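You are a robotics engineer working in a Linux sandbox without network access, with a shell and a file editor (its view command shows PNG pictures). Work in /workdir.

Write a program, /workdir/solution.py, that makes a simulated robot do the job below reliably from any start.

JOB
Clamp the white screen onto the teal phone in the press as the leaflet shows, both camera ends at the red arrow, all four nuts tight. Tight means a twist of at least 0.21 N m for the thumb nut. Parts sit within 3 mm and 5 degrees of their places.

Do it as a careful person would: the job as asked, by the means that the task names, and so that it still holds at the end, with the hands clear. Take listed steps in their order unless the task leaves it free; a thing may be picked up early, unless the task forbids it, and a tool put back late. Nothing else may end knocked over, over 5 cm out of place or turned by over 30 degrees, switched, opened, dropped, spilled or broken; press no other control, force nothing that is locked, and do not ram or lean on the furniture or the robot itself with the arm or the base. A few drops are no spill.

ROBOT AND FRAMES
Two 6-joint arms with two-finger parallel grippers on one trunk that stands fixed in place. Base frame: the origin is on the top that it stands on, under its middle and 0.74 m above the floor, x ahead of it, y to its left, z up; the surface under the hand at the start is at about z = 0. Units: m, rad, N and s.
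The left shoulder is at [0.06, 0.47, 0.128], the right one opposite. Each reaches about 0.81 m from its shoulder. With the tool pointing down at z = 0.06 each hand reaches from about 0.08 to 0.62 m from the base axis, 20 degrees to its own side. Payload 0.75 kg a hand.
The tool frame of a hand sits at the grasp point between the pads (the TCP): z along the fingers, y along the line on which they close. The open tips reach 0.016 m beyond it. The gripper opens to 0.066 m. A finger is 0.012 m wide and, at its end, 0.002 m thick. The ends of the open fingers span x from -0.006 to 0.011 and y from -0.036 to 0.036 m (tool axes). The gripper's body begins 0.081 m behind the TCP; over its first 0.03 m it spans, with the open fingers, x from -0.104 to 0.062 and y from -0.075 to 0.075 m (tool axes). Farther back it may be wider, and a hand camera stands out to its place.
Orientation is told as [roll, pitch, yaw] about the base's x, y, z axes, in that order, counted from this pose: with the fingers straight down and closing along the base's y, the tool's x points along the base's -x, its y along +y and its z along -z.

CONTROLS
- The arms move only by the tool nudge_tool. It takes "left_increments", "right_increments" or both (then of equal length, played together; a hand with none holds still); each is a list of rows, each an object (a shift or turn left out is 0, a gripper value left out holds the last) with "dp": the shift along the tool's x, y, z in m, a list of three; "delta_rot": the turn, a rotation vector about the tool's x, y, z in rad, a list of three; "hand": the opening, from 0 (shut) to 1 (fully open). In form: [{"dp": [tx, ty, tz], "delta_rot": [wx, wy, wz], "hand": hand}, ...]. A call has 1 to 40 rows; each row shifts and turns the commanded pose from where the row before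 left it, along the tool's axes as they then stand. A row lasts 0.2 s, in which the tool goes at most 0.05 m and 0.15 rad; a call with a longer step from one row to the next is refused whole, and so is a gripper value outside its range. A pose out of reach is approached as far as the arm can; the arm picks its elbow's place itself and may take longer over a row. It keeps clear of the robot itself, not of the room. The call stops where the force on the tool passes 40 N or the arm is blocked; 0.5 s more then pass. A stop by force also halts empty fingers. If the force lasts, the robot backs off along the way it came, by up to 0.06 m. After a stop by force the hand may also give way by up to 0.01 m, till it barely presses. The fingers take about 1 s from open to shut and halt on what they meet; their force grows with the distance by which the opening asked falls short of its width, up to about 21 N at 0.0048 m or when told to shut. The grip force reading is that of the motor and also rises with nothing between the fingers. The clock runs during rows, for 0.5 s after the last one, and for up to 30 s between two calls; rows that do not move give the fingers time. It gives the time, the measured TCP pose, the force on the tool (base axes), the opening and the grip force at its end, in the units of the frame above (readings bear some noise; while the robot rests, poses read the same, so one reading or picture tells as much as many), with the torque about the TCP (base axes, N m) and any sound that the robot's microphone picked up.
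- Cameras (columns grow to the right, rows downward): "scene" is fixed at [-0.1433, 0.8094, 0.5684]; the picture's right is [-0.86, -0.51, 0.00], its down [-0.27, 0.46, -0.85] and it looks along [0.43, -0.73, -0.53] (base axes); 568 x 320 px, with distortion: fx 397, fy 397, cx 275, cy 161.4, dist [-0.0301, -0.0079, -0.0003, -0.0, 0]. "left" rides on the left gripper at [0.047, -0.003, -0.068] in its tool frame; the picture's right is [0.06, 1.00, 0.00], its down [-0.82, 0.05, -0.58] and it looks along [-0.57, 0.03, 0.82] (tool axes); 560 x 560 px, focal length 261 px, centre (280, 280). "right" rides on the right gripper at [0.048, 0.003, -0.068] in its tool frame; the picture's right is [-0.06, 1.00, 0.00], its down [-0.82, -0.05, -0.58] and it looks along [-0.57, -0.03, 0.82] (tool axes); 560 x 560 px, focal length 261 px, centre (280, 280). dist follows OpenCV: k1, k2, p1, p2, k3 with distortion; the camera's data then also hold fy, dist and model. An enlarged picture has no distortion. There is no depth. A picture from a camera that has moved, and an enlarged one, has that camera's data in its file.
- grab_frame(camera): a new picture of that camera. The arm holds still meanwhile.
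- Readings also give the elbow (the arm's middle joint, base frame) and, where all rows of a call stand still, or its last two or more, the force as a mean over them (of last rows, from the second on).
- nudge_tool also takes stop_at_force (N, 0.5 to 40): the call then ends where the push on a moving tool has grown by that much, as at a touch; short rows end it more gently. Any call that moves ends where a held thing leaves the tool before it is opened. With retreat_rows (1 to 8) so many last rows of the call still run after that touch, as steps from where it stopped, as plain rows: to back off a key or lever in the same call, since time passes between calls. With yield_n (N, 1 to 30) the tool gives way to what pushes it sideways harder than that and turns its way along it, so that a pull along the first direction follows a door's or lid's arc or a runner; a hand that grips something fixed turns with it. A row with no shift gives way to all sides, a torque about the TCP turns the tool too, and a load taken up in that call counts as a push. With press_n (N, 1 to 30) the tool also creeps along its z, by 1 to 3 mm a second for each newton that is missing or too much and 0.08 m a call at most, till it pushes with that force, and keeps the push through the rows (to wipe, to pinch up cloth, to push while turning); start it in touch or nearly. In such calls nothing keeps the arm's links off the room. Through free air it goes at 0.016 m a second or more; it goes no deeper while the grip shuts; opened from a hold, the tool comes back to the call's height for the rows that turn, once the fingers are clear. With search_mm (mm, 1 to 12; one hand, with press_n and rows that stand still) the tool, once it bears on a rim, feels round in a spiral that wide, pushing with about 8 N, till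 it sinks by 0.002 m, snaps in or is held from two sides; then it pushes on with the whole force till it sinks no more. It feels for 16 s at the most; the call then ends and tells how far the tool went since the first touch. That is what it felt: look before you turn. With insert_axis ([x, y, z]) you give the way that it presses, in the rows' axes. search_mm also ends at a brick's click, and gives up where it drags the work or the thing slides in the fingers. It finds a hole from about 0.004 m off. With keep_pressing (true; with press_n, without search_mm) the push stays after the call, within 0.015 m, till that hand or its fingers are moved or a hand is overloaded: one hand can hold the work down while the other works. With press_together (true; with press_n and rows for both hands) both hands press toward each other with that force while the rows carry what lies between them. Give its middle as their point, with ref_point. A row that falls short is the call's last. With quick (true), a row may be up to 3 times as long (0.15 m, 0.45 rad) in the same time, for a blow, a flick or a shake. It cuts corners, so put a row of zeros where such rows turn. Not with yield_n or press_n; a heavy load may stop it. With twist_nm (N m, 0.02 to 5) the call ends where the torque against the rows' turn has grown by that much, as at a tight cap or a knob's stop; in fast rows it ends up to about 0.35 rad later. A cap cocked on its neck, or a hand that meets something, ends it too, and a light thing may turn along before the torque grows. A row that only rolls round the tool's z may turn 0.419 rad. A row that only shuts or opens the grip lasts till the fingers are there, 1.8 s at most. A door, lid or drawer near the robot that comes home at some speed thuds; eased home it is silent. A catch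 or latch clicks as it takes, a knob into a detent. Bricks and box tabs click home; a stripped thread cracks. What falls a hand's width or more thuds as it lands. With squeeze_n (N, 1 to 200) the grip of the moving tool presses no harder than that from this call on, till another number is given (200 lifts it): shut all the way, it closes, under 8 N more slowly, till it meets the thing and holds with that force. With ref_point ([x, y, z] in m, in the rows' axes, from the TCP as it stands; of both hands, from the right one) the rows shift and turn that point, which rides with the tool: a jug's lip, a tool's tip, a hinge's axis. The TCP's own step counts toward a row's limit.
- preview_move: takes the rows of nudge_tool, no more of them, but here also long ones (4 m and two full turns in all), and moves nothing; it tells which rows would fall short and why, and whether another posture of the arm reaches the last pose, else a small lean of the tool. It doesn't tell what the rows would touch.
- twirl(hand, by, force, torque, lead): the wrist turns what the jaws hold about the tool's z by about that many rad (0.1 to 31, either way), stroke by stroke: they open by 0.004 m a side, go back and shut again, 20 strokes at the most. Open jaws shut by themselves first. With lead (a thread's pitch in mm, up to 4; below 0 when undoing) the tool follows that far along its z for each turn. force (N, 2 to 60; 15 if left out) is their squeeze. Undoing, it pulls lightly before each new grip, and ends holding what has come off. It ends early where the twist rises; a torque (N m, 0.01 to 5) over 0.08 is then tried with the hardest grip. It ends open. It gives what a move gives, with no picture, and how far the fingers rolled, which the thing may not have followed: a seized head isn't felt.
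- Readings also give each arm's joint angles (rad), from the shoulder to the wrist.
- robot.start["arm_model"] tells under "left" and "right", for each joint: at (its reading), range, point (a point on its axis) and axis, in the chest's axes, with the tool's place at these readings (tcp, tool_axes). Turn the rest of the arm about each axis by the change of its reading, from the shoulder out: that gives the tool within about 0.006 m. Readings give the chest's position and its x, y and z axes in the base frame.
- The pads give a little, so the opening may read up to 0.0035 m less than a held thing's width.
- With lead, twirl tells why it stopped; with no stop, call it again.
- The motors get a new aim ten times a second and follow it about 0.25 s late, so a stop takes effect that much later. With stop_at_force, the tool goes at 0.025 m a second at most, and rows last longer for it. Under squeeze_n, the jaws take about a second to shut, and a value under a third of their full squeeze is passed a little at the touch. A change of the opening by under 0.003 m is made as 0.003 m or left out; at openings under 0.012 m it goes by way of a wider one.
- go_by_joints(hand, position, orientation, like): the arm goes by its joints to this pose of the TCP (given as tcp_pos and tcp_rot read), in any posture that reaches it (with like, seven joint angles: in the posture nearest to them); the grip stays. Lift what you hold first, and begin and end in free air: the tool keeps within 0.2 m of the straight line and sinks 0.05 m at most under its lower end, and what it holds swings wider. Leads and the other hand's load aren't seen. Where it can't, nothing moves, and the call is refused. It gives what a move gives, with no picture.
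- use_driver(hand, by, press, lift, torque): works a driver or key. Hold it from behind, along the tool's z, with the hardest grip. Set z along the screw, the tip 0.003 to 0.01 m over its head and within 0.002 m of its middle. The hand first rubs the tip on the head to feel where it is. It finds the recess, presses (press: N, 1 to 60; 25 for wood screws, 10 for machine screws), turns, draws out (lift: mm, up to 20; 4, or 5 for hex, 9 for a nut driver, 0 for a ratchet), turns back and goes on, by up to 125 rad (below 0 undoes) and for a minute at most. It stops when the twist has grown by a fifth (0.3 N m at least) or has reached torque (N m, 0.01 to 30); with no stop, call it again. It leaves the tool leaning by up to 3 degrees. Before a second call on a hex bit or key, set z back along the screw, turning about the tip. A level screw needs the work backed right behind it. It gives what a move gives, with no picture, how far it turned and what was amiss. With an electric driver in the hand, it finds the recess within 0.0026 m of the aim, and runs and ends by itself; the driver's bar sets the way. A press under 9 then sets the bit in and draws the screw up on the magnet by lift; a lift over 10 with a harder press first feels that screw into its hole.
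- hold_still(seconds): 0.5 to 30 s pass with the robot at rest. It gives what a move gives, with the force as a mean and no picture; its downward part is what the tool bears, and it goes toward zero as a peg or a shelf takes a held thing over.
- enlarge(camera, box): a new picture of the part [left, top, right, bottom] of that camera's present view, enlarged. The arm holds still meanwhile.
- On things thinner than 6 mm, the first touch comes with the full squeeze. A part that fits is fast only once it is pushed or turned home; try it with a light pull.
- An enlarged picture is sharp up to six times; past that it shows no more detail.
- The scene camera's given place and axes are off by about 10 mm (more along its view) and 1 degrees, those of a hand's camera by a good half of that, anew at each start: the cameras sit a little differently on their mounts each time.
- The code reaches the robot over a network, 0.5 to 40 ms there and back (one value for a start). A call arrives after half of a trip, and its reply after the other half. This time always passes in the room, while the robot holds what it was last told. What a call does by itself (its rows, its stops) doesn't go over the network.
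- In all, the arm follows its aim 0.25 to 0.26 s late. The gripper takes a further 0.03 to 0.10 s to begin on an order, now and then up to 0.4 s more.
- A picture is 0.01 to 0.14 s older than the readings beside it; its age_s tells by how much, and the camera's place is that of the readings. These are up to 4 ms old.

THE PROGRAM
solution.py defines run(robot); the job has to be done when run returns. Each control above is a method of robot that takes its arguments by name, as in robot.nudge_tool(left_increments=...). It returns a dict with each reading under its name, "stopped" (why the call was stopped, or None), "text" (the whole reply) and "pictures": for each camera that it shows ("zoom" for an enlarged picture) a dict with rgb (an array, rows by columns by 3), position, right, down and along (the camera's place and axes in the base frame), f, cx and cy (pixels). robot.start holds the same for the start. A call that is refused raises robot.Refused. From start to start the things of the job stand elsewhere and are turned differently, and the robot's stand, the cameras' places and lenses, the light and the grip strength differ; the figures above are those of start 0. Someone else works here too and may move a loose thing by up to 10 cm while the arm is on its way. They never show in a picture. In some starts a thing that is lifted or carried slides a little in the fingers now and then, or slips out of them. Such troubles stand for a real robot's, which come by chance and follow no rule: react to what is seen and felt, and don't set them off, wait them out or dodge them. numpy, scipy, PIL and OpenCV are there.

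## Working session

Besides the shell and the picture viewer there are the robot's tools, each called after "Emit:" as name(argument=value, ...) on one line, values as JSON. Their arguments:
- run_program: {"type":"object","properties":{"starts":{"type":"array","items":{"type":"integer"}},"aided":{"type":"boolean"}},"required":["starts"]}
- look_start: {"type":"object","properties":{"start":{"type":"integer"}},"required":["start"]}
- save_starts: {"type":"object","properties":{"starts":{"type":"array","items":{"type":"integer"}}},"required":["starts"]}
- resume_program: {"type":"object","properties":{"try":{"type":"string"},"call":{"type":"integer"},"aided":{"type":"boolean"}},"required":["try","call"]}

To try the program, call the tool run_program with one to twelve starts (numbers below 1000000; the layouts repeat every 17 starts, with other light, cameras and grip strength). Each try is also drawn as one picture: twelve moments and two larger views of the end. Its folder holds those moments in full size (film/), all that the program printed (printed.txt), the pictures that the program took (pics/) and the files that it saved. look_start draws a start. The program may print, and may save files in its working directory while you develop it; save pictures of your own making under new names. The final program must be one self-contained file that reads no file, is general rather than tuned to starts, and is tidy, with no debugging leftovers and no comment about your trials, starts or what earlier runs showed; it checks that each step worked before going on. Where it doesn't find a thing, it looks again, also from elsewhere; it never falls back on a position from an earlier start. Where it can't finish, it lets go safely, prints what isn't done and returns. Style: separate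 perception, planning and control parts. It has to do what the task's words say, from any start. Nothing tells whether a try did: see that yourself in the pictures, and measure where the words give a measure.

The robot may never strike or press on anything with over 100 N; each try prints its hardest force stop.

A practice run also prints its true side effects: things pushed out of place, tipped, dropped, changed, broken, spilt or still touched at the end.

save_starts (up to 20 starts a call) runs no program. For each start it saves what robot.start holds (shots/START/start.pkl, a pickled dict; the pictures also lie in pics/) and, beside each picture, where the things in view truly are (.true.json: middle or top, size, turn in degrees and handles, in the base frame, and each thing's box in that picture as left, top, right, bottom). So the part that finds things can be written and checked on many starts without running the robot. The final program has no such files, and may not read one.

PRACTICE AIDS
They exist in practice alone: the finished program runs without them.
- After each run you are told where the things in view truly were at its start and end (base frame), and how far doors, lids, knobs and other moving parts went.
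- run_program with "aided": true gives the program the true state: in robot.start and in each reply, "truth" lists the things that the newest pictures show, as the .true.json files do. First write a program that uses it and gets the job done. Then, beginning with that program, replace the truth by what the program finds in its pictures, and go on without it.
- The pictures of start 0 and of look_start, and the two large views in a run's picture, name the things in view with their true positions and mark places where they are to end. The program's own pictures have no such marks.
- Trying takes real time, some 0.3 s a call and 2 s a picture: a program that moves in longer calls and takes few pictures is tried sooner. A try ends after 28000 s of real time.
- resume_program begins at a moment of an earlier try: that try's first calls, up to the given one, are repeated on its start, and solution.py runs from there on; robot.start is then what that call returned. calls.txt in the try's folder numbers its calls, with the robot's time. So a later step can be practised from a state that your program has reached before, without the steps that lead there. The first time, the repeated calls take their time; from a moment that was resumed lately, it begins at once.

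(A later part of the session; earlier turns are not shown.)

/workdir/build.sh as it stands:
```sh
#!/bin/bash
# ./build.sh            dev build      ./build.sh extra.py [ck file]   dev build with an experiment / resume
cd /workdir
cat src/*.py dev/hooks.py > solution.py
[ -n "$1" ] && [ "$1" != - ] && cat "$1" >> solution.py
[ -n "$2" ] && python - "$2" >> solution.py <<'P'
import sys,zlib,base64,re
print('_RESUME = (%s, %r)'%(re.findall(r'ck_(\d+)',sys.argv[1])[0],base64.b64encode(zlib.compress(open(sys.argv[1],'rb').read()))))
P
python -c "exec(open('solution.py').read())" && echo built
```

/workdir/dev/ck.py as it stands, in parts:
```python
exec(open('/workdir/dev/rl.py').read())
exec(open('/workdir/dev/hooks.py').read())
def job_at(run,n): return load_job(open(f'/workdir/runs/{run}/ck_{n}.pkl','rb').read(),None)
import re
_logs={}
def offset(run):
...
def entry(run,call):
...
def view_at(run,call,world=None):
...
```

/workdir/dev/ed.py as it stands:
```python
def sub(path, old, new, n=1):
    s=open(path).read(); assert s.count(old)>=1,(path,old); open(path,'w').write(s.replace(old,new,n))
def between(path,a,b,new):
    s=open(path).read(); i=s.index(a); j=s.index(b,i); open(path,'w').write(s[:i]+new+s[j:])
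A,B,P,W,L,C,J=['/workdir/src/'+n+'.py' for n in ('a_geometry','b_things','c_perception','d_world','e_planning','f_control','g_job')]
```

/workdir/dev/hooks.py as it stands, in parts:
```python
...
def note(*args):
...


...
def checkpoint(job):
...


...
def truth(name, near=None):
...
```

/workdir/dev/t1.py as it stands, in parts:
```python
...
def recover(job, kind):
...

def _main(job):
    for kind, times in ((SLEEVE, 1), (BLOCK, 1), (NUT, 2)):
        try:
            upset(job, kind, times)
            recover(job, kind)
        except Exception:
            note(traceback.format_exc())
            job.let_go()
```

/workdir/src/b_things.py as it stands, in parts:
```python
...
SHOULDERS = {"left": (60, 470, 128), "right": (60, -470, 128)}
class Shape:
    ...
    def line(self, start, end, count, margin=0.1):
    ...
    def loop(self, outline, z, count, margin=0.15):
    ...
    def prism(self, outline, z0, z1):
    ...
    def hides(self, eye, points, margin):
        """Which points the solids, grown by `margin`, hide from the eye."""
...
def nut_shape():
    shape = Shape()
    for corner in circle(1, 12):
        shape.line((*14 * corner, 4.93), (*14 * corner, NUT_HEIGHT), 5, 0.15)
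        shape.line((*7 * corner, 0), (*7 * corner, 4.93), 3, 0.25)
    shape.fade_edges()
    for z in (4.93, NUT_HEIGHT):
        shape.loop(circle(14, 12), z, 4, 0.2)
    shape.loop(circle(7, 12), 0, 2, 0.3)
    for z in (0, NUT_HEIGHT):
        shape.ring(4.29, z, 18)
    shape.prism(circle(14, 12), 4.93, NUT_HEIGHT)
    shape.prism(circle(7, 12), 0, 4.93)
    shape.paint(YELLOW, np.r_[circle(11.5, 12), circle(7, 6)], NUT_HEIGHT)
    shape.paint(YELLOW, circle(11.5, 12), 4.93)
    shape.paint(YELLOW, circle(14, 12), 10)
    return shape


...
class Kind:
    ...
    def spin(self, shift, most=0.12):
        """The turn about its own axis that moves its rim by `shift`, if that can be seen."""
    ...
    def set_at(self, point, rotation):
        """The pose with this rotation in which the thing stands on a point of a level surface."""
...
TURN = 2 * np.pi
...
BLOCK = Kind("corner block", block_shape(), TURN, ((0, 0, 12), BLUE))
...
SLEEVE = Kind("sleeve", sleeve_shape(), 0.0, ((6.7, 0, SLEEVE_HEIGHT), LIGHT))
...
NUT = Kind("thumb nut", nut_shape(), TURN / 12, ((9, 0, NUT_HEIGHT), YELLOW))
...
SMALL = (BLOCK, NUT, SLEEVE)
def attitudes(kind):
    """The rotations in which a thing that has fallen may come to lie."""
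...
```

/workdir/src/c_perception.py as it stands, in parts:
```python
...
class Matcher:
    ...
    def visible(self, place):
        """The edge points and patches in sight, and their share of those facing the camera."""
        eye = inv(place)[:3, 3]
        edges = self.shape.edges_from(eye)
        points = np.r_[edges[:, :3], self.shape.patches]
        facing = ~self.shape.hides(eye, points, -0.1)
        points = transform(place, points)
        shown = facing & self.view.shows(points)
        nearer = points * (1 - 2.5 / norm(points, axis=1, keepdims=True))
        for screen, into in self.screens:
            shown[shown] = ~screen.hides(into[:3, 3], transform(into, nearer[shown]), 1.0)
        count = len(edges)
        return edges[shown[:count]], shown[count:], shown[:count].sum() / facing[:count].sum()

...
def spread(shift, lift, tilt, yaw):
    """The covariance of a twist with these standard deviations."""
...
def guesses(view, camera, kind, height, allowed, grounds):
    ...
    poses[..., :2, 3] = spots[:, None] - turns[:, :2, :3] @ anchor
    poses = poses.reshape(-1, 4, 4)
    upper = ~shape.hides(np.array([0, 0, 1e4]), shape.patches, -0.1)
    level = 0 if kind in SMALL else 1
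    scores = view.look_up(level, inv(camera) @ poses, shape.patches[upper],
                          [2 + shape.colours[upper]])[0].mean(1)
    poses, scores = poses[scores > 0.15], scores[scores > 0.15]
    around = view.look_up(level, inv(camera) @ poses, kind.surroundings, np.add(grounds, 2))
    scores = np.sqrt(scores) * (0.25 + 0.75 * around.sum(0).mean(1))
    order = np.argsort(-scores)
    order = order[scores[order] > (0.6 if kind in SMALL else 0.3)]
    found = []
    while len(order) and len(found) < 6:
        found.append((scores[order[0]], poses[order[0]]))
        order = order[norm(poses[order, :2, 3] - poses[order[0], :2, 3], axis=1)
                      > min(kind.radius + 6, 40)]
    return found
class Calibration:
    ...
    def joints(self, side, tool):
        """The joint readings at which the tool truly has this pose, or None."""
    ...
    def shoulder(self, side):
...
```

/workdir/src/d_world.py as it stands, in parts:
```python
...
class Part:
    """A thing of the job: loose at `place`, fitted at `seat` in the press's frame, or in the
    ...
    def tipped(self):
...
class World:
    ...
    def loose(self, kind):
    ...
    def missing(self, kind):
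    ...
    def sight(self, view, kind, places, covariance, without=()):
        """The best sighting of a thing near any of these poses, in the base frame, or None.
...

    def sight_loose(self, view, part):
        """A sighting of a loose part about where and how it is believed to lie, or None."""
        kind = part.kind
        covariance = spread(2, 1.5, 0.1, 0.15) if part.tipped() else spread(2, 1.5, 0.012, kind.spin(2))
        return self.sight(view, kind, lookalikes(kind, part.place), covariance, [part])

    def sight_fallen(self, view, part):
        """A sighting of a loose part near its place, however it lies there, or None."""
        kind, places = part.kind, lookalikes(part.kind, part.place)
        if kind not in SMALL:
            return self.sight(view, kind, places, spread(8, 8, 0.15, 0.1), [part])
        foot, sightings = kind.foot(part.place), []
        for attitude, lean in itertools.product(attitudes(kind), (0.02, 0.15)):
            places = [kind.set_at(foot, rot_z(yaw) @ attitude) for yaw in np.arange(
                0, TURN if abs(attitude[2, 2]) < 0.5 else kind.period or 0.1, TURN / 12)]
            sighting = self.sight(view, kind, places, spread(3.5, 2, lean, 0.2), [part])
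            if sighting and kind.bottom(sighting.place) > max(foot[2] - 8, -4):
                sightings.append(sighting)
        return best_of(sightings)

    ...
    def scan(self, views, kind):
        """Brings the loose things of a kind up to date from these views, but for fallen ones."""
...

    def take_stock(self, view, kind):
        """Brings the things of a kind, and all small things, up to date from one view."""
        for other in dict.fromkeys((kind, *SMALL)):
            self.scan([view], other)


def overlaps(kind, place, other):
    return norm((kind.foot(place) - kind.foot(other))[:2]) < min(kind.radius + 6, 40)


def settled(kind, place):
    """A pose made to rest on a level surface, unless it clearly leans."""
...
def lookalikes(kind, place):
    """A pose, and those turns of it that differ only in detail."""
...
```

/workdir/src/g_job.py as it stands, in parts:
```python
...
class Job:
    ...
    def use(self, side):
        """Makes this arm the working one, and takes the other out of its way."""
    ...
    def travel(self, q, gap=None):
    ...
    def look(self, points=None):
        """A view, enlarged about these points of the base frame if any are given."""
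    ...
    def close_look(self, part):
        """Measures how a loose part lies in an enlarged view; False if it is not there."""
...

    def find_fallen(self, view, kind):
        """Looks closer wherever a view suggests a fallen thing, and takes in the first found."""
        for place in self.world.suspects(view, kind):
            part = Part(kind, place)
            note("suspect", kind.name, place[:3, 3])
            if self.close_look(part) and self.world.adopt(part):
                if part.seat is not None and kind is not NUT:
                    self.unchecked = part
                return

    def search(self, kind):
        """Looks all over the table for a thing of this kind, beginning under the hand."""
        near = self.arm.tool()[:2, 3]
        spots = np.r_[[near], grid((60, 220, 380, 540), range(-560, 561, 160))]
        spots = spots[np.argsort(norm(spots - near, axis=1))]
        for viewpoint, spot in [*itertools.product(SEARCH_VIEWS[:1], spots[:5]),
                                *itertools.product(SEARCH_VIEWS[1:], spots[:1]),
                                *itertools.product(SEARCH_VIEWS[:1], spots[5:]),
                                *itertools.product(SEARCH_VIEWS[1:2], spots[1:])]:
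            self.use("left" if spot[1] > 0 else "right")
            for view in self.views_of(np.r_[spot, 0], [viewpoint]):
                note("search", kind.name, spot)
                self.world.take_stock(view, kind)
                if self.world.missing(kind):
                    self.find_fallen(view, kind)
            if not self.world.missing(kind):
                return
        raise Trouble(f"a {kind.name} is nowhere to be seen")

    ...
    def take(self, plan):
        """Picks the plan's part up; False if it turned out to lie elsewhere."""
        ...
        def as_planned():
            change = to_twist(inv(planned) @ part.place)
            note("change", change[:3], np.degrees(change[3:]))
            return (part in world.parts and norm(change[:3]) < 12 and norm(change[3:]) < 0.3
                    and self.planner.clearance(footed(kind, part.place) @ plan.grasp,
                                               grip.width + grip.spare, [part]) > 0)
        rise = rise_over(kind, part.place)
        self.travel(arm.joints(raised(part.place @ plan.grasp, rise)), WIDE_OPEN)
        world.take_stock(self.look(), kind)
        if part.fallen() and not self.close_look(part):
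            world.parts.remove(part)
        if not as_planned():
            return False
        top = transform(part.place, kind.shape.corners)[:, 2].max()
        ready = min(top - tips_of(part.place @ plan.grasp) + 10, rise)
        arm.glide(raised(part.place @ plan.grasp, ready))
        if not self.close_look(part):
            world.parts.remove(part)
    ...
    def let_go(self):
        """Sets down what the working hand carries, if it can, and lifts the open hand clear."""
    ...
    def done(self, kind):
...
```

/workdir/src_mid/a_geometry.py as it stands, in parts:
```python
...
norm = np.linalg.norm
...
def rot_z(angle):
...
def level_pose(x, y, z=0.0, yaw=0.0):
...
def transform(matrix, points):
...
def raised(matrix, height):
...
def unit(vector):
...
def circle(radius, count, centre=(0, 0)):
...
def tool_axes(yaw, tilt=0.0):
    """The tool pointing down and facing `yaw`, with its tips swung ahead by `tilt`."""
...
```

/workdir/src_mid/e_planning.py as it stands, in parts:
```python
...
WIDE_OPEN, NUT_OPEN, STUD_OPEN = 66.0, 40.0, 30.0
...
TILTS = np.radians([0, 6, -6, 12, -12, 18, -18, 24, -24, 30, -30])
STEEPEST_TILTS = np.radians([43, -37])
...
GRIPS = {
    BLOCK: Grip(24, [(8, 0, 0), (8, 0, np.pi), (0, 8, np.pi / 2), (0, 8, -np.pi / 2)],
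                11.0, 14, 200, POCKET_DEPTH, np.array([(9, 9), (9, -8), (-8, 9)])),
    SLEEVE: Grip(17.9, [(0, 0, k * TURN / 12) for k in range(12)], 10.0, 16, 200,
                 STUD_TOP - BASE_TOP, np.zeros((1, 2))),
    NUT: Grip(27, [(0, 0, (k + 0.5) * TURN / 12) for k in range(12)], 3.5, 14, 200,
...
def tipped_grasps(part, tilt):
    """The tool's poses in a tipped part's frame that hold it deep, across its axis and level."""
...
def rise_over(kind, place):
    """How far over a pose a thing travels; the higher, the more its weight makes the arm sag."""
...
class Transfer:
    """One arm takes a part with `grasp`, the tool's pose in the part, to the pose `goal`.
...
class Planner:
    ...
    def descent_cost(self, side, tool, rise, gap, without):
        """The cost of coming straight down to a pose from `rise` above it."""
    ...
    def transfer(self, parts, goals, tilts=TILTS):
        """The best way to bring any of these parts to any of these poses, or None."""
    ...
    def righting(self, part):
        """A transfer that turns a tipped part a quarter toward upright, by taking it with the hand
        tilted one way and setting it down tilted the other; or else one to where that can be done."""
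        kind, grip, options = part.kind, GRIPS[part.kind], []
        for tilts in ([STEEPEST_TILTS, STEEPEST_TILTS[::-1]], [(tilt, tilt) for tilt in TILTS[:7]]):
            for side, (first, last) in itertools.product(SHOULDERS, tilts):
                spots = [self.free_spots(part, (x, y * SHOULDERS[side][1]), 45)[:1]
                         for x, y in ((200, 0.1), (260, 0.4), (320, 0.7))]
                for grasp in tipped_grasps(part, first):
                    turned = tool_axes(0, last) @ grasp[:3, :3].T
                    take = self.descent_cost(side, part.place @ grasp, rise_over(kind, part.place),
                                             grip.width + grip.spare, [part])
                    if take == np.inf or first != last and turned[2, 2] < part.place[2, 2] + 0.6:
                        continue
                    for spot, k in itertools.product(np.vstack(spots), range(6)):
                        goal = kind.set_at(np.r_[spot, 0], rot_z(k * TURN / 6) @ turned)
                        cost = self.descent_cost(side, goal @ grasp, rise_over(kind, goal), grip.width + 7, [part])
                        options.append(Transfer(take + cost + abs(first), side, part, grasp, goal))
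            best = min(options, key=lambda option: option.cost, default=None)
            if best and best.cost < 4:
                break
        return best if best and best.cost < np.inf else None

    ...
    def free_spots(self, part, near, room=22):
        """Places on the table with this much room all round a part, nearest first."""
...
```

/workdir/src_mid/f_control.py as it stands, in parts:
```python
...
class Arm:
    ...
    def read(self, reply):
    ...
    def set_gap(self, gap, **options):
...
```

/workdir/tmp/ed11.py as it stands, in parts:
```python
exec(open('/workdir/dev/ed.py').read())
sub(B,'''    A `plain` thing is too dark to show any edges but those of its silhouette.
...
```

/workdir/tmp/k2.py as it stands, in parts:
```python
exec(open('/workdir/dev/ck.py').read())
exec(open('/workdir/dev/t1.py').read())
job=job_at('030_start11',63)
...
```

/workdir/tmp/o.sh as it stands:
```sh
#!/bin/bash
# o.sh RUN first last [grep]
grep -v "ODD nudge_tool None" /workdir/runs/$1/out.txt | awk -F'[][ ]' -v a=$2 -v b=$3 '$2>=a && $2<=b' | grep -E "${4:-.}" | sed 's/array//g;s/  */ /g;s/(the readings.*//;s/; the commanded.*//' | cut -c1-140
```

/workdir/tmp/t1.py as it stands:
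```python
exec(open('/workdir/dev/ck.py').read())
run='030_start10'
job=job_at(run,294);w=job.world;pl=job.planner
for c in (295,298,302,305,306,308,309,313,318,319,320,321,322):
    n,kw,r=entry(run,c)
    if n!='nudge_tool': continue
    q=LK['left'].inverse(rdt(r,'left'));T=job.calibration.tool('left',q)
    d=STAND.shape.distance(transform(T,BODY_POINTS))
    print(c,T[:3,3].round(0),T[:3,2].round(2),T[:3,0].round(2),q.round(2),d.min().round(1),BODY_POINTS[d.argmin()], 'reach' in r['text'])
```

View /workdir/tmp/a.png

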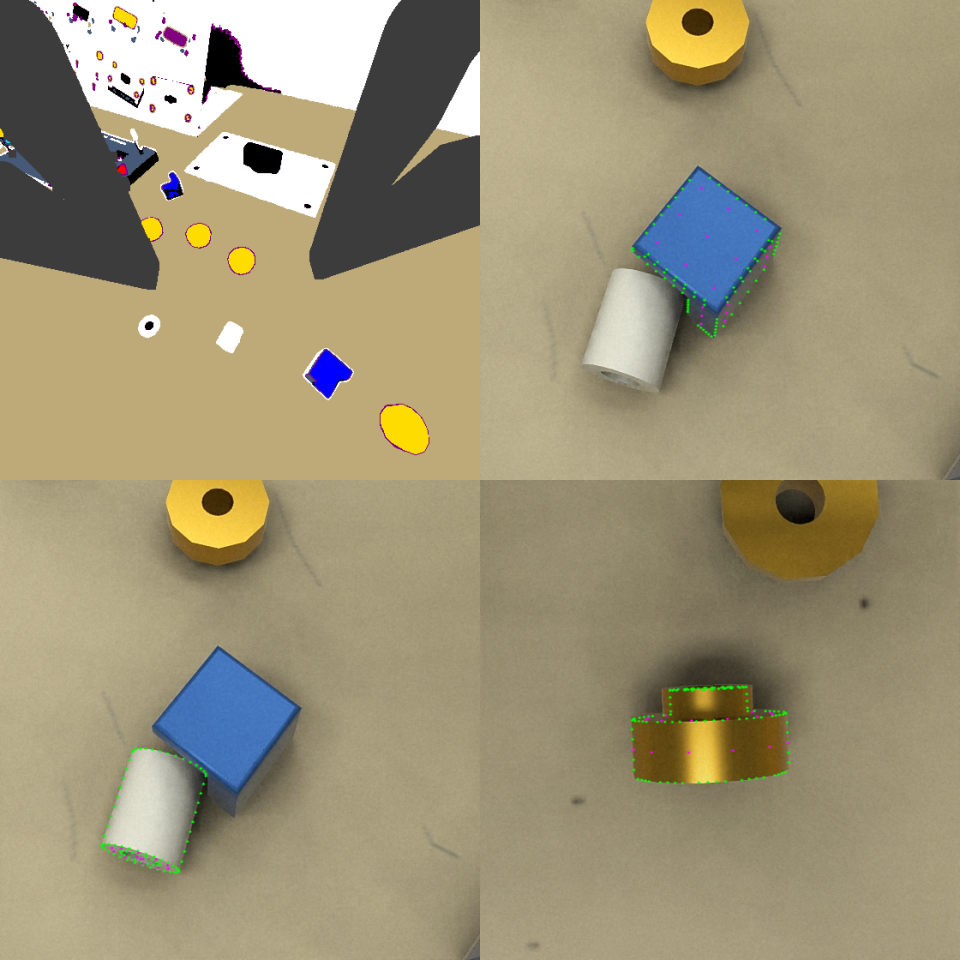

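```bash
cd /workdir && cat > tmp/ed12.py <<'EOF'
exec(open('/workdir/dev/ed.py').read())
sub(B,'shape.line((*7 * corner, 0), (*7 * corner, 4.93)','shape.line((*8 * corner, 0), (*8 * corner, 4.93)')
sub(B,'shape.loop(circle(7, 12), 0, 2, 0.3)','shape.loop(circle(8, 12), 0, 2, 0.3)')
sub(B,'shape.prism(circle(7, 12), 0, 4.93)','shape.prism(circle(8, 12), 0, 4.93)')
sub(P,'''        points = np.r_[edges[:, :3], self.shape.patches]
        facing = ~self.shape.hides(eye, points, -0.1)
        points = transform(place, points)
''','''        patches = self.shape.patches
        clear_of_face = patches + 2 * (eye - patches) / norm(eye - patches, axis=1, keepdims=True)
        facing = ~np.r_[self.shape.hides(eye, edges[:, :3], -0.1), self.shape.hides(eye, clear_of_face, 0.5)]
        points = transform(place, np.r_[edges[:, :3], patches])
''')
sub(P,'around.sum(0).mean(1)','around.max(0).mean(1)')
EOF
python tmp/ed12.py && ./build.sh && python tmp/k3.py; python tmp/st1.py 030_start11 | cut -c1-100
```

```text
built
[(np.float32(0.97), array([ 211.3, -292. ])), (np.float32(0.88), array([ 237.3, -360. ])), (np.float32(0.86), array([ 483.3, -154. ])), (np.float32(0.84), array([481.3, -90. ])), (np.float32(0.83), array([ 481.3, -138. ])), (np.float32(0.82), array([481.3, -74. ]))]
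[(np.float32(0.97), array([ 211.3, -292. ])), (np.float32(0.88), array([ 237.3, -360. ])), (np.float32(0.86), array([ 483.3, -154. ])), (np.float32(0.84), array([481.3, -90. ])), (np.float32(0.83), array([ 481.3, -138. ])), (np.float32(0.82), array([481.3, -74. ]))]
corner block sup 0.94 col 1.00 seen 1.00 (np.float64(1.42), array([ 257.92, -362.15,   -2.75]), array([-0., -0., -1.])) 14.357093572616577
sleeve sup 0.90 col 1.00 seen 1.00 (np.float64(1.4), array([ 235.11, -355.52,    0.25]), array([-1.  ,  0.04,  0.  ])) 2.345742702484131
thumb nut sup 0.76 col 1.00 seen 1.00 (np.float64(1.2), array([ 260.28, -198.42,   -1.87]), array([-0.8 ,  0.61, -0.  ])) 3.2296931743621826
030_start11 72 corner_block sup 0.98 col 0.81 seen 1.00 z -0.2 tilt 0.002 f 1043
030_start11 107 corner_block sup 0.96 col 0.81 seen 1.00 z 0.1 tilt 0.004 f 1043
030_start11 139 corner_block sup 0.93 col 0.72 seen 1.00 z 0.1 tilt 0.006 f 1043
030_start11 168 corner_block sup 0.97 col 0.95 seen 1.00 z 1.1 tilt 0.006 f 1021
030_start11 200 silicone_pad sup 0.92 col 1.00 seen 1.00 z 0.5 tilt 0.001 f 438
030_start11 231 phone sup 0.83 col 1.00 seen 1.00 z -0.5 tilt 0.006 f 440
030_start11 264 bezel sup 0.90 col 0.88 seen 1.00 z -0.7 tilt 0.002 f 431
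030_start11 315 screen sup 1.00 col 1.00 seen 1.00 z -0.4 tilt 0.002 f 441
030_start11 351 cushion sup 0.93 col 1.00 seen 1.00 z 0.4 tilt 0.004 f 438
030_start11 382 sleeve sup 0.94 col 1.00 seen 1.00 z 0.9 tilt 0.002 f 1043
030_start11 413 sleeve sup 0.96 col 1.00 seen 1.00 z -0.4 tilt 0.002 f 1043
030_start11 449 sleeve sup 0.88 col 1.00 seen 1.00 z 0.2 tilt 0.003 f 1043
030_start11 482 sleeve sup 0.90 col 1.00 seen 1.00 z 1.0 tilt 0.003 f 1043
030_start11 516 pressure_plate sup 0.90 col 1.00 seen 0.65 z -0.4 tilt 0.004 f 261
030_start11 544 thumb_nut sup 0.96 col 1.00 seen 1.00 z -0.2 tilt 0.004 f 1043
030_start11 676 thumb_nut sup 0.99 col 1.00 seen 1.00 z 0.1 tilt 0.001 f 1043
030_start11 806 thumb_nut sup 0.97 col 1.00 seen 1.00 z 0.1 tilt 0.002 f 1043
030_start11 828 thumb_nut sup 0.98 col 0.95 seen 1.00 z -0.4 tilt 0.001 f 1043
030_start11 1016 thumb nut moved
030_start11 1037 thumb_nut sup 0.98 col 0.95 seen 1.00 z -0.2 tilt 0.002 f 1043
```

```bash
cd /workdir && python - <<'EOF'
exec(open('/workdir/dev/ed.py').read())
sub('dev/t1.py','''def _main(job):
''','''def _main(job):
    job.world.parts = [p for p in job.world.parts if p.place[0, 3] < 470 or p.kind is not SLEEVE]
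''')
EOF
./build.sh dev/t1.py runs/030_start11/ck_63.pkl
```

```text
built
```

Emit:
resume_program(try="030_start11", call=63, aided=true)

```text
start 11: the program ran to its end; ended at 394 s after 138 calls; force stops 0; side effects: none; picture: runs/032_start11/film.png
truly, at the start (base frame, m): press base middle [0.361, -0.032, 0.028], turned 90.0 degrees; silicone pad middle [0.196, 0.254, 0.013], turned -110.0 degrees; teal phone body middle [0.248, 0.395, 0.014], turned -110.0 degrees; screen bezel middle [0.278, 0.223, 0.012], turned -110.0 degrees; white touch screen middle [0.331, 0.364, 0.012], turned -110.0 degrees; yellow cushion middle [0.361, 0.193, 0.014], turned -110.0 degrees; corner block middle [0.372, -0.196, 0.012], turned -124.0 degrees; spacer sleeve middle [0.256, -0.025, 0.011], turned 151.0 degrees; corner block middle [0.227, 0.051, 0.012], turned 159.0 degrees; spacer sleeve middle [0.383, -0.443, 0.011], turned -139.0 degrees; corner block middle [0.247, -0.445, 0.012], turned -17.0 degrees; spacer sleeve middle [0.212, -0.294, 0.011], turned -4.0 degrees; corner block middle [0.125, -0.107, 0.012], turned -53.0 degrees; spacer sleeve middle [0.243, -0.092, 0.011], turned 25.0 degrees; pressure plate middle [0.47, -0.29, 0.02], turned -90.0 degrees; thumb nut middle [0.302, -0.217, 0.008], turned 106.0 degrees
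truly, at the end (base frame, m): press base middle [0.361, -0.032, 0.028], turned 90.0 degrees; silicone pad middle [0.196, 0.254, 0.013], turned -110.0 degrees; screen bezel middle [0.278, 0.223, 0.012], turned -110.0 degrees; white touch screen middle [0.331, 0.364, 0.012], turned -110.0 degrees; yellow cushion middle [0.361, 0.193, 0.014], turned -110.0 degrees; corner block middle [0.372, -0.196, 0.012], turned -124.0 degrees; spacer sleeve middle [0.21, -0.194, 0.008], turned 150.0 degrees; corner block middle [0.227, 0.051, 0.012], turned 159.0 degrees; spacer sleeve middle [0.383, -0.443, 0.011], turned -139.0 degrees; corner block middle [0.247, -0.445, 0.012], turned -17.0 degrees; spacer sleeve middle [0.212, -0.294, 0.011], turned -4.0 degrees; corner block middle [0.222, -0.182, 0.012], turned 60.0 degrees; spacer sleeve middle [0.243, -0.092, 0.011], turned 25.0 degrees; pressure plate middle [0.47, -0.29, 0.02], turned -90.0 degrees; thumb nut middle [0.302, -0.217, 0.008], turned 106.0 degrees; thumb nut middle [0.242, -0.357, 0.013], turned -90.0 degrees
```

```bash
cd /workdir && tmp/o.sh 032_start11 0 2000;  grep -A14 Traceback runs/032_start11/out.txt | cut -c1-150 | grep -E "Error|Trouble:|, in "
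```

```text
[63 0s] UPSET sleeve right 0.13 [ 229.66 -360. 8.77]
[67 121s] change [-0.06 -0.77 0. ] [0. 0. 0.]
[70 125s] change [-0.02 -0.77 0.91] [-0. 0. 0.]
[73 129s] take sleeve at [251.08 -24.3 0.91] err [ 0.12 -3.12 -0.87 -0.58 0.03 0.01]
[77 133s] hold [-2.11 0.17 -1.22 -0.01 0.03 0. ] gap 16.1 SLID
[80 139s] hold [ 0.01 -0.03 0.01 0.02 0.13 -0.02] gap 16.1 
[82 142s] put down [ 239.04 -359.92 0. ] [-0.86 -0.5 -0. ] [-0.89 0.11 -1.13 -0.27 0.39 -0.18]
[87 148s] truth [(([ 237., -361., 8.]), 88.0, 90, [-0.003, 0.02])]
[87 148s] checkpoint
[90 151s] search sleeve [ 245.96 -359.76]
[90 151s] FOUND AT [ 489.56 -139.78 0. ] [0. 0. 1.] [(([243., -92., 11.]), 25.0, 0, [0.0, 0.021])]
[90 151s] UPSET corner block right 0.2 [ 228.18 -360. 11.82]
[93 161s] change [0.45 0.05 0. ] [0. 0. 1.54]
[96 165s] change [0.27 0.17 1.28] [-0. 0. 1.83]
[98 169s] take corner block at [ 122.11 -106.93 1.28] err [ 0.51 0.27 -0.33 -0.09 0.11 -0.34]
[102 173s] hold [ 0.06 0.33 -1.46 0.19 0.09 0.61] gap 23.2 
[105 180s] hold [-0.85 -0.27 1.11 0.12 -0.2 -0.03] gap 23.2 
[107 184s] put down [ 240.69 -360.39 0. ] [ 1. 0. -0.] [ 0.67 -0.4 2.07 0.36 -0.26 0.18]
[112 189s] truth [(([ 248., -361., 12.]), 0.0, 180, [0.0, 0.024])]
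[112 189s] checkpoint
[115 192s] search corner block [ 247.05 -361.35]
[115 192s] suspect corner block [ 248. -356. 0.]
[117 197s] DOUBT corner block sup 0.53 col 1.00 seen 1.00
[117 197s] FOUND sup 0.91 col 1.00 seen 1.00 (([ 247.24, -359.56, -2.91]), ([-0., -0., -1.]))
[117 197s] FOUND AT [ 247.24 -359.56 -2.83] [ 0. -0. -1.] [(([ 248., -361., 12.]), 0.0, 180, [0.0, 0.024])]
[117 197s] PLAN corner block right cost 1.64 tilt 143 table [ 208.18 -180. ]
[122 220s] DOUBT corner block sup 0.80 col 1.00 seen 1.00
[122 220s] FOUND sup 0.97 col 1.00 seen 1.00 (([ 245.39, -358.23, -3.61]), ([ 1. , 0.08, -0.01]))
[122 220s] change [ -1.83 -13.35 11.86] [-69.31 69.26 69.31]
[124 234s] truth [(([ 248., -361., 12.]), 0.0, 180, [0.0, 0.024])]
[124 234s] PLAN corner block right cost 0.04 tilt 90 table [ 226. -169.61]
[129 240s] DOUBT corner block sup 0.76 col 1.00 seen 1.00
[129 240s] FOUND sup 0.84 col 1.00 seen 1.00 (([ 246.76, -358.72, -1.65]), ([ 0., 0., -1.]))
[129 240s] change [13.07 -1.36 12.51] [ 69.21 -69.33 -69.21]
[131 256s] truth [(([ 248., -361., 12.]), 0.0, 180, [0.0, 0.024])]
[131 256s] PLAN corner block right cost 1.15 tilt 143 table [ 208.18 -180. ]
[136 263s] change [1.19 0.79 0.19] [ 0. 0. 89.82]
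[138 264s] truth [(([ 248., -361., 12.]), 0.0, 180, [0.0, 0.024])]
[138 264s] PLAN corner block right cost 1.26 tilt 143 table [ 208.18 -180. ]
[143 268s] change [ 1.27 0.07 -0.01] [-0. 0. 89.99]
[145 269s] truth [(([ 248., -361., 12.]), 0.0, 180, [0.0, 0.024])]
[145 269s] PLAN corner block right cost 1.02 tilt 143 table [ 208.18 -180. ]
[150 278s] DOUBT corner block sup 0.85 col 1.00 seen 1.00
[150 278s] FOUND sup 0.98 col 1.00 seen 1.00 (([ 246.51, -358.15, -3.12]), ([-0.02, 1. , 0.01]))
[150 278s] change [-10.64 2.63 12.98] [-69.32 69.22 -69.22]
[152 293s] truth [(([ 248., -361., 12.]), 0.0, 180, [0.0, 0.024])]
[152 293s] PLAN corner block right cost 0.01 tilt 90 table [ 226. -169.61]
[157 301s] DOUBT corner block sup 0.62 col 1.00 seen 1.00
[157 301s] FOUND sup 0.88 col 1.00 seen 1.00 (([ 247.64, -359.71, -2.17]), ([ 0., 1., -0.]))
[157 301s] change [ 1.61 0.65 -1.11] [ 0. -0.18 0. ]
[160 319s] DOUBT corner block sup 0.72 col 0.81 seen 1.00
[160 319s] FOUND sup 0.75 col 0.81 seen 1.00 (([ 248.02, -359.73, -1.54]), ([0., 1., 0.]))
[160 319s] change [ 1.63 1.33 -1.5 ] [ 0. -0.15 0. ]
[163 338s] take corner block at [ 260.02 -359.64 10.55] err [-0.59 -0.55 0.69 0.06 0.26 -0.04]
[167 342s] hold [ 0.23 0.59 -1.84 0.58 -0.21 -2.58] gap 23.6 
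[170 346s] hold [-0.04 -0.22 -0.05 0.37 -0.28 0.6 ] gap 23.6 
[172 350s] put down [ 219.27 -180.53 0. ] [-0. 1. -0.] [-0.71 -0.52 0.8 -0.13 0.15 0.03]
[175 354s] checkpoint
[177 354s] truth [(([ 222., -182., 12.]), 60.0, 180, [0.0, 0.024])]
[177 354s] UPSET thumb nut right 0.21 [ 232.61 -360. 12.46]
[180 363s] change [-0.51 -1.76 0. ] [ 0. 0. -0.09]
[183 368s] change [-0.22 -1.7 0.23] [-0. -0. -0.17]
[186 372s] take thumb nut at [ 318.05 -272.49 0.23] err [-0.09 0.16 -0.3 -0.41 -0.05 0.1 ]
[190 376s] hold [-0.55 0.15 -0.48 -0.53 0.25 0.06] gap 26.9 
[193 382s] hold [-0.12 0. 0.23 0.25 0. 0.26] gap 26.9 
[195 385s] put down [ 239.09 -360.68 0. ] [-0.97 0.26 -0. ] [-0.89 -0.64 -0.56 -0.19 0.15 0.05]
[198 390s] Traceback (most recent call last):
[201 394s] end; real 277 s, cpu 127 s
  File "solution.py", line 2844, in _main
  File "solution.py", line 2815, in upset
ValueError: min() iterable argument is empty
```

```bash
cd /workdir && cat > tmp/k4.py <<'EOF'
exec(open('/workdir/dev/ck.py').read())
job=job_at('032_start11',112);w=job.world;pl=job.planner
for kind,att in ((BLOCK,attitudes(BLOCK)[1]),(NUT,attitudes(NUT)[1]),(SLEEVE,attitudes(SLEEVE)[1])):
  for at in ((247,-359),(220,-180),(150,0)):
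    row=[]
    for yaw in np.arange(0,TURN,TURN/8):
        p=Part(kind,kind.set_at(np.r_[at,0],rot_z(yaw)@att));w.parts.append(p)
        best=np.inf
        for side in SHOULDERS:
          for first,last in (STEEPEST_TILTS,STEEPEST_TILTS[::-1]):
            for g in tipped_grasps(p,first):
                turned=tool_axes(0,last)@g[:3,:3].T
                if turned[2,2]<p.place[2,2]+.6: continue
                best=min(best,pl.descent_cost(side,p.place@g,rise_over(kind,p.place),GRIPS[kind].width+GRIPS[kind].spare,[p]))
        r=pl.righting(p);w.parts.remove(p)
        row.append('%.1f/%s'%(best,r and '%.1f'%r.goal[2,2]))
    print(kind.name,at,row)
EOF
python tmp/k4.py
```

```text
corner block (247, -359) ['0.0/1.0', '0.4/1.0', '1.8/1.0', '0.0/1.0', 'inf/0.0', 'inf/0.0', 'inf/0.0', '0.5/1.0']
corner block (220, -180) ['inf/0.0', 'inf/0.0', '0.0/1.0', '0.2/1.0', '0.1/1.0', '0.2/1.0', '0.1/1.0', 'inf/0.0']
corner block (150, 0) ['0.8/1.0', '0.1/1.0', 'inf/0.0', 'inf/0.0', 'inf/0.0', 'inf/0.0', 'inf/0.0', '0.2/1.0']
thumb nut (247, -359) ['0.0/1.0', '0.0/1.0', '0.5/1.0', '0.0/1.0', 'inf/0.0', 'inf/0.0', 'inf/0.0', '0.5/1.0']
thumb nut (220, -180) ['inf/0.0', 'inf/0.0', '0.0/1.0', '0.2/1.0', '0.1/1.0', '0.2/1.0', '0.1/1.0', '3.1/1.0']
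thumb nut (150, 0) ['0.7/1.0', '0.1/1.0', 'inf/0.0', 'inf/0.0', 'inf/0.0', 'inf/0.0', 'inf/0.0', '0.2/1.0']
sleeve (247, -359) ['0.0/1.0', '0.0/1.0', '0.5/1.0', '0.0/1.0', 'inf/0.0', 'inf/0.0', 'inf/0.0', '0.5/1.0']
sleeve (220, -180) ['inf/0.0', 'inf/0.0', '0.0/1.0', '0.2/1.0', '0.1/1.0', '0.2/1.0', '0.1/1.0', 'inf/0.0']
sleeve (150, 0) ['2.0/1.0', '0.1/1.0', 'inf/0.0', 'inf/0.0', 'inf/0.0', 'inf/0.0', 'inf/0.0', '0.2/1.0']
```

```bash
cd /workdir && cat > tmp/ed13.py <<'EOF'
exec(open('/workdir/dev/ed.py').read())
sub(L,'''                        options.append(Transfer(take + cost + abs(first), side, part, grasp, goal))
''','''                        cost += 1 - goal[:2, 2] @ unit(spot - SHOULDERS[side][:2])
                        options.append(Transfer(take + cost + abs(first), side, part, grasp, goal))
''')
sub(L,'if best and best.cost < 4:','if best and best.cost < 5:')
sub(L,'''tilted one way and setting it down tilted the other; or else one to where that can be done."""''',
'''tilted one way and setting it down tilted the other; or else one to where that can be done,
        with its top pointing away from the shoulder."""''')
between(W,'    def sight_loose','    def sight_fallen','''    def sight_loose(self, view, part):
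        """A sighting of a loose part about where and how it is believed to lie, or None."""
        kind = part.kind
        if not part.tipped():
            return self.sight(view, kind, lookalikes(kind, part.place), spread(2, 1.5, 0.012, kind.spin(2)), [part])
        sighting = self.sight(view, kind, [part.place], spread(3, 1.5, 0.06, 0.15), [part])
        if sighting:
            sighting.merit += 0.2  # Its faces look alike, so another attitude must do clearly better.
        return sighting

''')
sub(J,'''                self.world.take_stock(view, kind)
                if self.world.missing(kind):
''','''                self.take_stock(view, kind)
                if self.world.missing(kind):
''')
sub(J,'''        world.take_stock(self.look(), kind)
''','''        self.take_stock(self.look(), kind)
''')
sub(J,'''    def find_fallen(self''','''    def take_stock(self, view, kind):
        """Brings the things of a kind, and all small things, up to date; new ones get a close look."""
        world, known = self.world, list(self.world.parts)
        for other in dict.fromkeys((kind, *SMALL)):
            world.scan([view], other)
        for part in [part for part in world.parts if part not in known]:
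            note("NEW", part.kind.name, part.place[:3, 3])
            if not self.close_look(part):
                world.parts.remove(part)

    def find_fallen(self''')
between(W,'\n    def take_stock','\n\ndef overlaps','')
EOF
python tmp/ed13.py && ./build.sh dev/t1.py runs/030_start11/ck_63.pkl && sed -n '/self.parts += \[Part/,/^def settled/p' src/d_world.py && cat > tmp/k5.py <<'EOF'
exec(open('/workdir/dev/ck.py').read())
EOF
```

```text
built
        self.parts += [Part(kind, place) for place in found]


def overlaps(kind, place, other):
    return norm((kind.foot(place) - kind.foot(other))[:2]) < min(kind.radius + 6, 40)


def settled(kind, place):
```

```bash
cd /workdir && python - <<'EOF'
exec(open('/workdir/dev/ed.py').read())
s=open('dev/t1.py').read()
s=s[:s.index('def _main')]+'''def drop(job, kind, height=60, where=None):
    pl = job.planner
    for _ in range(3):
        parts = [p for p in job.world.loose(kind) if not p.tipped()]
        goal = where if where is not None else level_pose(*pl.free_spots(parts[0], (240, -230), 45)[0])
        plan = pl.transfer(parts, [goal], TILTS[3:5] if where is None else TILTS)
        job.use(plan.side)
        if job.take(plan):
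            break
    job.travel(job.arm.joints(raised(plan.goal @ plan.grasp, height)))
    job.arm.set_gap(GRIPS[kind].width + 3)
    job.arm.set_gap(WIDE_OPEN)
    job.world.parts.remove(plan.part)
    job.look()
    note("DROPPED", kind.name, truth(kind.name.split()[-1], plan.goal[:3, 3]))
    checkpoint(job)


def _main(job):
    job.world.parts = [p for p in job.world.parts if p.place[0, 3] < 470 or p.kind is not SLEEVE]
    for kind, how in ((SLEEVE, upset), (NUT, upset), (BLOCK, upset), (NUT, drop), (SLEEVE, drop), (BLOCK, drop)):
        try:
            how(job, kind)
            recover(job, kind)
        except Exception:
            note(traceback.format_exc())
            job.let_go()
'''
open('dev/t1.py','w').write(s)
EOF
./build.sh dev/t1.py runs/030_start11/ck_63.pkl
```

```text
built
```

Emit:
resume_program(try="030_start11", call=63, aided=true)

```text
start 11: the program ran to its end; ended at 777 s after 410 calls; force stops 0; side effects: none; picture: runs/033_start11/film.png
truly, at the start (base frame, m): press base middle [0.361, -0.032, 0.028], turned 90.0 degrees; silicone pad middle [0.196, 0.254, 0.013], turned -110.0 degrees; teal phone body middle [0.248, 0.395, 0.014], turned -110.0 degrees; screen bezel middle [0.278, 0.223, 0.012], turned -110.0 degrees; white touch screen middle [0.331, 0.364, 0.012], turned -110.0 degrees; yellow cushion middle [0.361, 0.193, 0.014], turned -110.0 degrees; corner block middle [0.372, -0.196, 0.012], turned -124.0 degrees; spacer sleeve middle [0.256, -0.025, 0.011], turned 151.0 degrees; corner block middle [0.227, 0.051, 0.012], turned 159.0 degrees; spacer sleeve middle [0.383, -0.443, 0.011], turned -139.0 degrees; corner block middle [0.247, -0.445, 0.012], turned -17.0 degrees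; spacer sleeve middle [0.212, -0.294, 0.011], turned -4.0 degrees; corner block middle [0.125, -0.107, 0.012], turned -53.0 degrees; spacer sleeve middle [0.243, -0.092, 0.011], turned 25.0 degrees; pressure plate middle [0.47, -0.29, 0.02], turned -90.0 degrees; thumb nut middle [0.302, -0.217, 0.008], turned 106.0 degrees
truly, at the end (base frame, m): press base middle [0.361, -0.032, 0.028], turned 90.0 degrees; silicone pad middle [0.196, 0.254, 0.013], turned -110.0 degrees; screen bezel middle [0.278, 0.223, 0.012], turned -110.0 degrees; white touch screen middle [0.331, 0.364, 0.012], turned -110.0 degrees; yellow cushion middle [0.361, 0.193, 0.014], turned -110.0 degrees; corner block middle [0.372, -0.196, 0.012], turned -124.0 degrees; spacer sleeve middle [0.195, -0.227, 0.008], turned -174.0 degrees; corner block middle [0.227, 0.051, 0.012], turned 159.0 degrees; spacer sleeve middle [0.383, -0.443, 0.011], turned -139.0 degrees; corner block middle [0.183, -0.14, 0.012], turned -1.0 degrees; spacer sleeve middle [0.212, -0.294, 0.011], turned -4.0 degrees; corner block middle [0.145, 0.057, 0.012], turned 62.0 degrees; spacer sleeve middle [0.243, -0.092, 0.011], turned 25.0 degrees; pressure plate middle [0.47, -0.29, 0.02], turned -90.0 degrees; thumb nut middle [0.302, -0.217, 0.008], turned 106.0 degrees; thumb nut middle [0.202, -0.023, 0.013], turned -151.0 degrees
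```

```bash
cd /workdir && tmp/o.sh 033_start11 0 2000 | grep -v -E "change|checkpoint|\] hold|\] take" ;  grep -A14 Traceback runs/033_start11/out.txt | cut -c1-150 | grep -E "Error|Trouble:|, in "
```

```text
[63 0s] UPSET sleeve right 0.13 [ 229.66 -360. 8.77]
[82 143s] put down [ 239.4 -360.2 0. ] [-0.87 -0.5 -0. ] [-0.54 -0.24 -0.87 0.12 0.36 -0.13]
[87 148s] truth [(([ 238., -361., 8.]), 88.0, 90, [-0.003, 0.02])]
[90 151s] search sleeve [ 247.75 -360.95]
[90 151s] suspect sleeve [ 239.3 -362. 0. ]
[92 156s] DOUBT sleeve None
[92 156s] FOUND sup 0.88 col 1.00 seen 1.00 (([ 237.01, -360.39, -0.12]), ([-1., -0., -0.]))
[92 156s] FOUND AT [ 237.01 -360.39 -0.09] [-0.04 1. 0. ] [(([ 238., -361., 8.]), 88.0, 90, [-0.003, 0.02])]
[92 156s] PLAN sleeve right cost 1.77 tilt 53 table [ 218.18 -180. ]
[112 184s] put down [ 221.62 -181.99 -0. ] [-0. 0. 1.] [ 1.52 -1.88 -0.16 -0.74 -0.65 0.01]
[117 189s] truth [(([ 223., -184., 11.]), 112.0, 0, [0.0, 0.021])]
[117 189s] UPSET thumb nut right 0.21 [ 232.61 -360. 12.46]
[120 195s] NEW sleeve [ 669.18 -354.16 0. ]
[122 198s] DOUBT sleeve None
[122 198s] FOUND None None
[137 220s] put down [ 240.42 -360.74 0. ] [-0.97 0.26 -0. ] [ 0.43 -0.73 -0.88 0. 0.03 0.07]
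[142 225s] truth [(([ 302., -217., 8.]), 106.0, 0, [0.0, 0.015])]
[145 228s] search thumb nut [ 251.96 -360.89]
[145 228s] NEW thumb nut [ 248.14 -355.76 0. ]
[147 232s] DOUBT thumb nut None
[147 232s] FOUND sup 0.96 col 0.83 seen 1.00 (([ 241.97, -355.93, -1.42]), ([-0.96, 0.3 , -0.01]))
[147 232s] FOUND AT [ 241.97 -355.93 -1.37] [ 0.22 -0.98 -0. ] [(([ 302., -217., 8.]), 106.0, 0, [0.0, 0.015])]
[147 232s] PLAN thumb nut right cost 1.82 tilt 53 table [ 158.7 -220. ]
[152 240s] DOUBT thumb nut sup 0.69 col 0.83 seen 1.00
[152 240s] FOUND sup 0.69 col 0.83 seen 1.00 (([ 241.48, -355.96, -6.85]), ([ 0.16, -0.99, -0.07]))
[155 246s] DOUBT thumb nut sup 0.97 col 0.67 seen 1.00
[155 246s] FOUND sup 0.97 col 0.67 seen 1.00 (([ 242.97, -355.88, -2.15]), ([ 0.1 , -0.99, 0. ]))
[167 268s] put down [ 160.87 -219.79 -0. ] [0. 0. 1.] [ 0.8 0.25 0.11 -0.05 -0.34 -0.32]
[172 273s] truth [(([ 302., -217., 8.]), 106.0, 0, [0.0, 0.015])]
[172 273s] UPSET corner block right 0.2 [ 154.09 -150.23 11.82]
[176 286s] NEW sleeve [-37.77 191.82 0. ]
[178 288s] DOUBT sleeve None
[178 288s] FOUND sup 0.73 col 1.00 seen 0.80 (([-39.62, 193.64, 2.97]), ([ 0.01, -0.21, 0.98]))
[192 310s] put down [ 158.67 -141.07 0. ] [ 1. -0. 0.] [-1.33 -1.03 0.89 -0.41 0.44 0.28]
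[197 315s] truth [(([ 161., -141., 12.]), 92.0, 90, [0.0, 0.024])]
[200 318s] search corner block [ 163.22 -134.55]
[200 318s] NEW corner block [ 158.8 -140.1 0. ]
[202 321s] DOUBT corner block sup 0.56 col 1.00 seen 1.00
[202 321s] FOUND sup 0.84 col 1.00 seen 1.00 (([ 158.69, -140.34, 1.6 ]), ([0.01, 1. , 0.03]))
[202 321s] FOUND AT [ 158.69 -140.34 2.07] [0. 1. 0.] [(([ 161., -141., 12.]), 92.0, 90, [0.0, 0.024])]
[202 321s] PLAN corner block left cost 1.86 tilt 53 table [141.04 61.8 ]
[208 349s] DOUBT corner block sup 1.00 col 1.00 seen 1.00
[208 349s] FOUND sup 1.00 col 1.00 seen 1.00 (([ 159.3 , -138.18, -1.72]), ([-0.03, 1. , 0.03]))
[224 387s] put down [140.5 59.57 -0. ] [0. 0. 1.] [ 0.51 -0.4 0.59 -0.24 0.07 0.28]
[229 392s] truth [(([145., 57., 12.]), 62.0, 0, [0.0, 0.024])]
[247 422s] DROPPED thumb nut [(([ 302., -217., 8.]), 106.0, 0, [0.0, 0.015])]
[250 424s] search thumb nut [ 159.89 -135.65]
[250 424s] NEW thumb nut [ 111.28 -131.11 0. ]
[252 427s] DOUBT thumb nut sup 0.77 col 1.00 seen 1.00
[252 427s] FOUND sup 0.84 col 1.00 seen 1.00 (([ 111.21, -130.66, 0.62]), ([ 0. , 0.01, -1. ]))
[252 427s] FOUND AT [ 111.21 -130.66 0.74] [ 0. -0. -1.] [(([ 302., -217., 8.]), 106.0, 0, [0.0, 0.015])]
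[252 427s] PLAN thumb nut left cost 1.27 tilt 137 table [203.69 -13.6 ]
[258 445s] DOUBT thumb nut sup 0.77 col 0.92 seen 1.00
[258 445s] FOUND sup 0.77 col 0.92 seen 1.00 (([ 109.98, -130.38, -0.54]), ([ 0.01, 0. , -1. ]))
[273 472s] put down [200.11 -19.41 0. ] [ 0.7 -0.71 0. ] [ 0.08 0.63 -0.46 -0.26 -0.19 -0.01]
[278 477s] truth [(([ 302., -217., 8.]), 106.0, 0, [0.0, 0.015])]
[278 477s] PLAN thumb nut left cost 0.05 tilt 90 table [216.25 -13.5 ]
[298 508s] put down [219.88 -20.13 0. ] [ 0.71 -0.71 0. ] [-0.09 -0.07 -0.75 -0.22 0.1 0.04]
[303 513s] truth [(([ 302., -217., 8.]), 106.0, 0, [0.0, 0.015])]
[303 513s] PLAN thumb nut left cost 0.04 tilt 90 table [196.25 -13.5 ]
[322 537s] put down [201.31 -19.58 0. ] [ 0.7 -0.71 0. ] [ 1.27 0.38 -0.33 0.2 -0.2 -0.1 ]
[327 542s] truth [(([ 302., -217., 8.]), 106.0, 0, [0.0, 0.015])]
[327 542s] PLAN thumb nut left cost 0.03 tilt 90 table [196.25 -13.5 ]
[346 567s] put down [199.97 -21.33 0. ] [ 0.7 -0.71 0. ] [-0.05 -1.3 0.16 -0.2 -0.07 -0.06]
[351 572s] truth [(([ 302., -217., 8.]), 106.0, 0, [0.0, 0.015])]
[351 572s] PLAN thumb nut left cost 0.03 tilt 90 table [196.25 -13.5 ]
[370 596s] put down [199.36 -20.78 0. ] [ 0.71 -0.71 0. ] [-0.6 -0.7 -0.39 -0.43 0.26 -0.04]
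[375 601s] truth [(([ 302., -217., 8.]), 106.0, 0, [0.0, 0.015])]
[375 601s] PLAN thumb nut left cost 0.03 tilt 90 table [196.25 -13.5 ]
[394 626s] put down [199.99 -20.52 0. ] [ 0.71 -0.71 0. ] [-0. -0.52 0.25 0.05 -0.02 0.22]
[399 631s] truth [(([ 302., -217., 8.]), 106.0, 0, [0.0, 0.015])]
[418 659s] DROPPED sleeve [(([ 195., -227., 8.]), -174.0, 90, [-0.003, 0.02])]
[421 662s] search sleeve [ 162.77 -236.62]
[421 662s] FOUND AT [201.5 -23.11 4.59] [ 0.71 -0.71 0. ] [(([243., -92., 11.]), 25.0, 0, [0.0, 0.021])]
[438 688s] DROPPED corner block [(([ 234., -219., 12.]), -53.0, 90, [0.0, 0.024])]
[441 692s] search corner block [ 233.26 -220.15]
[441 692s] NEW corner block [ 232.32 -216.94 0. ]
[443 694s] DOUBT corner block sup 0.60 col 1.00 seen 1.00
[443 694s] FOUND sup 0.80 col 1.00 seen 1.00 (([ 231.9 , -217.07, -0.19]), ([-1. , 0. , 0.02]))
[443 694s] NEW sleeve [ 192.87 -225.48 0. ]
[445 710s] DOUBT sleeve sup 0.45 col 0.77 seen 1.00
[445 710s] FOUND sup 0.98 col 1.00 seen 1.00 (([ 193.35, -225.5 , 0.27]), ([-1. , 0. , -0.01]))
[445 710s] FOUND AT [ 193.19 -224.01 -2.72] [ 0. -1. -0.] [(([ 234., -219., 12.]), -53.0, 90, [0.0, 0.024])]
[445 710s] PLAN corner block right cost 2.39 tilt 47 table [ 177.92 -140. ]
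[448 720s] NEW thumb nut [ 239.84 -478.36 0. ]
[450 723s] DOUBT thumb nut None
[450 723s] FOUND sup 0.47 col 0.67 seen 0.92 (([ 236.86, -483.14, -2.41]), ([-0.19, 0.23, 0.95]))
[452 727s] DOUBT corner block sup 0.84 col 0.84 seen 1.00
[452 727s] FOUND sup 0.84 col 0.84 seen 1.00 (([ 231.2 , -217.55, 0.16]), ([-1. , 0. , 0.01]))
[468 772s] put down [ 180.69 -139.55 -0. ] [ 0. -0. 1.] [ 0.7 0.42 -0.36 0.18 0.04 0.25]
[473 777s] truth [(([ 183., -140., 12.]), -1.0, 0, [0.0, 0.024])]
[473 777s] end; real 551 s, cpu 168 s
```

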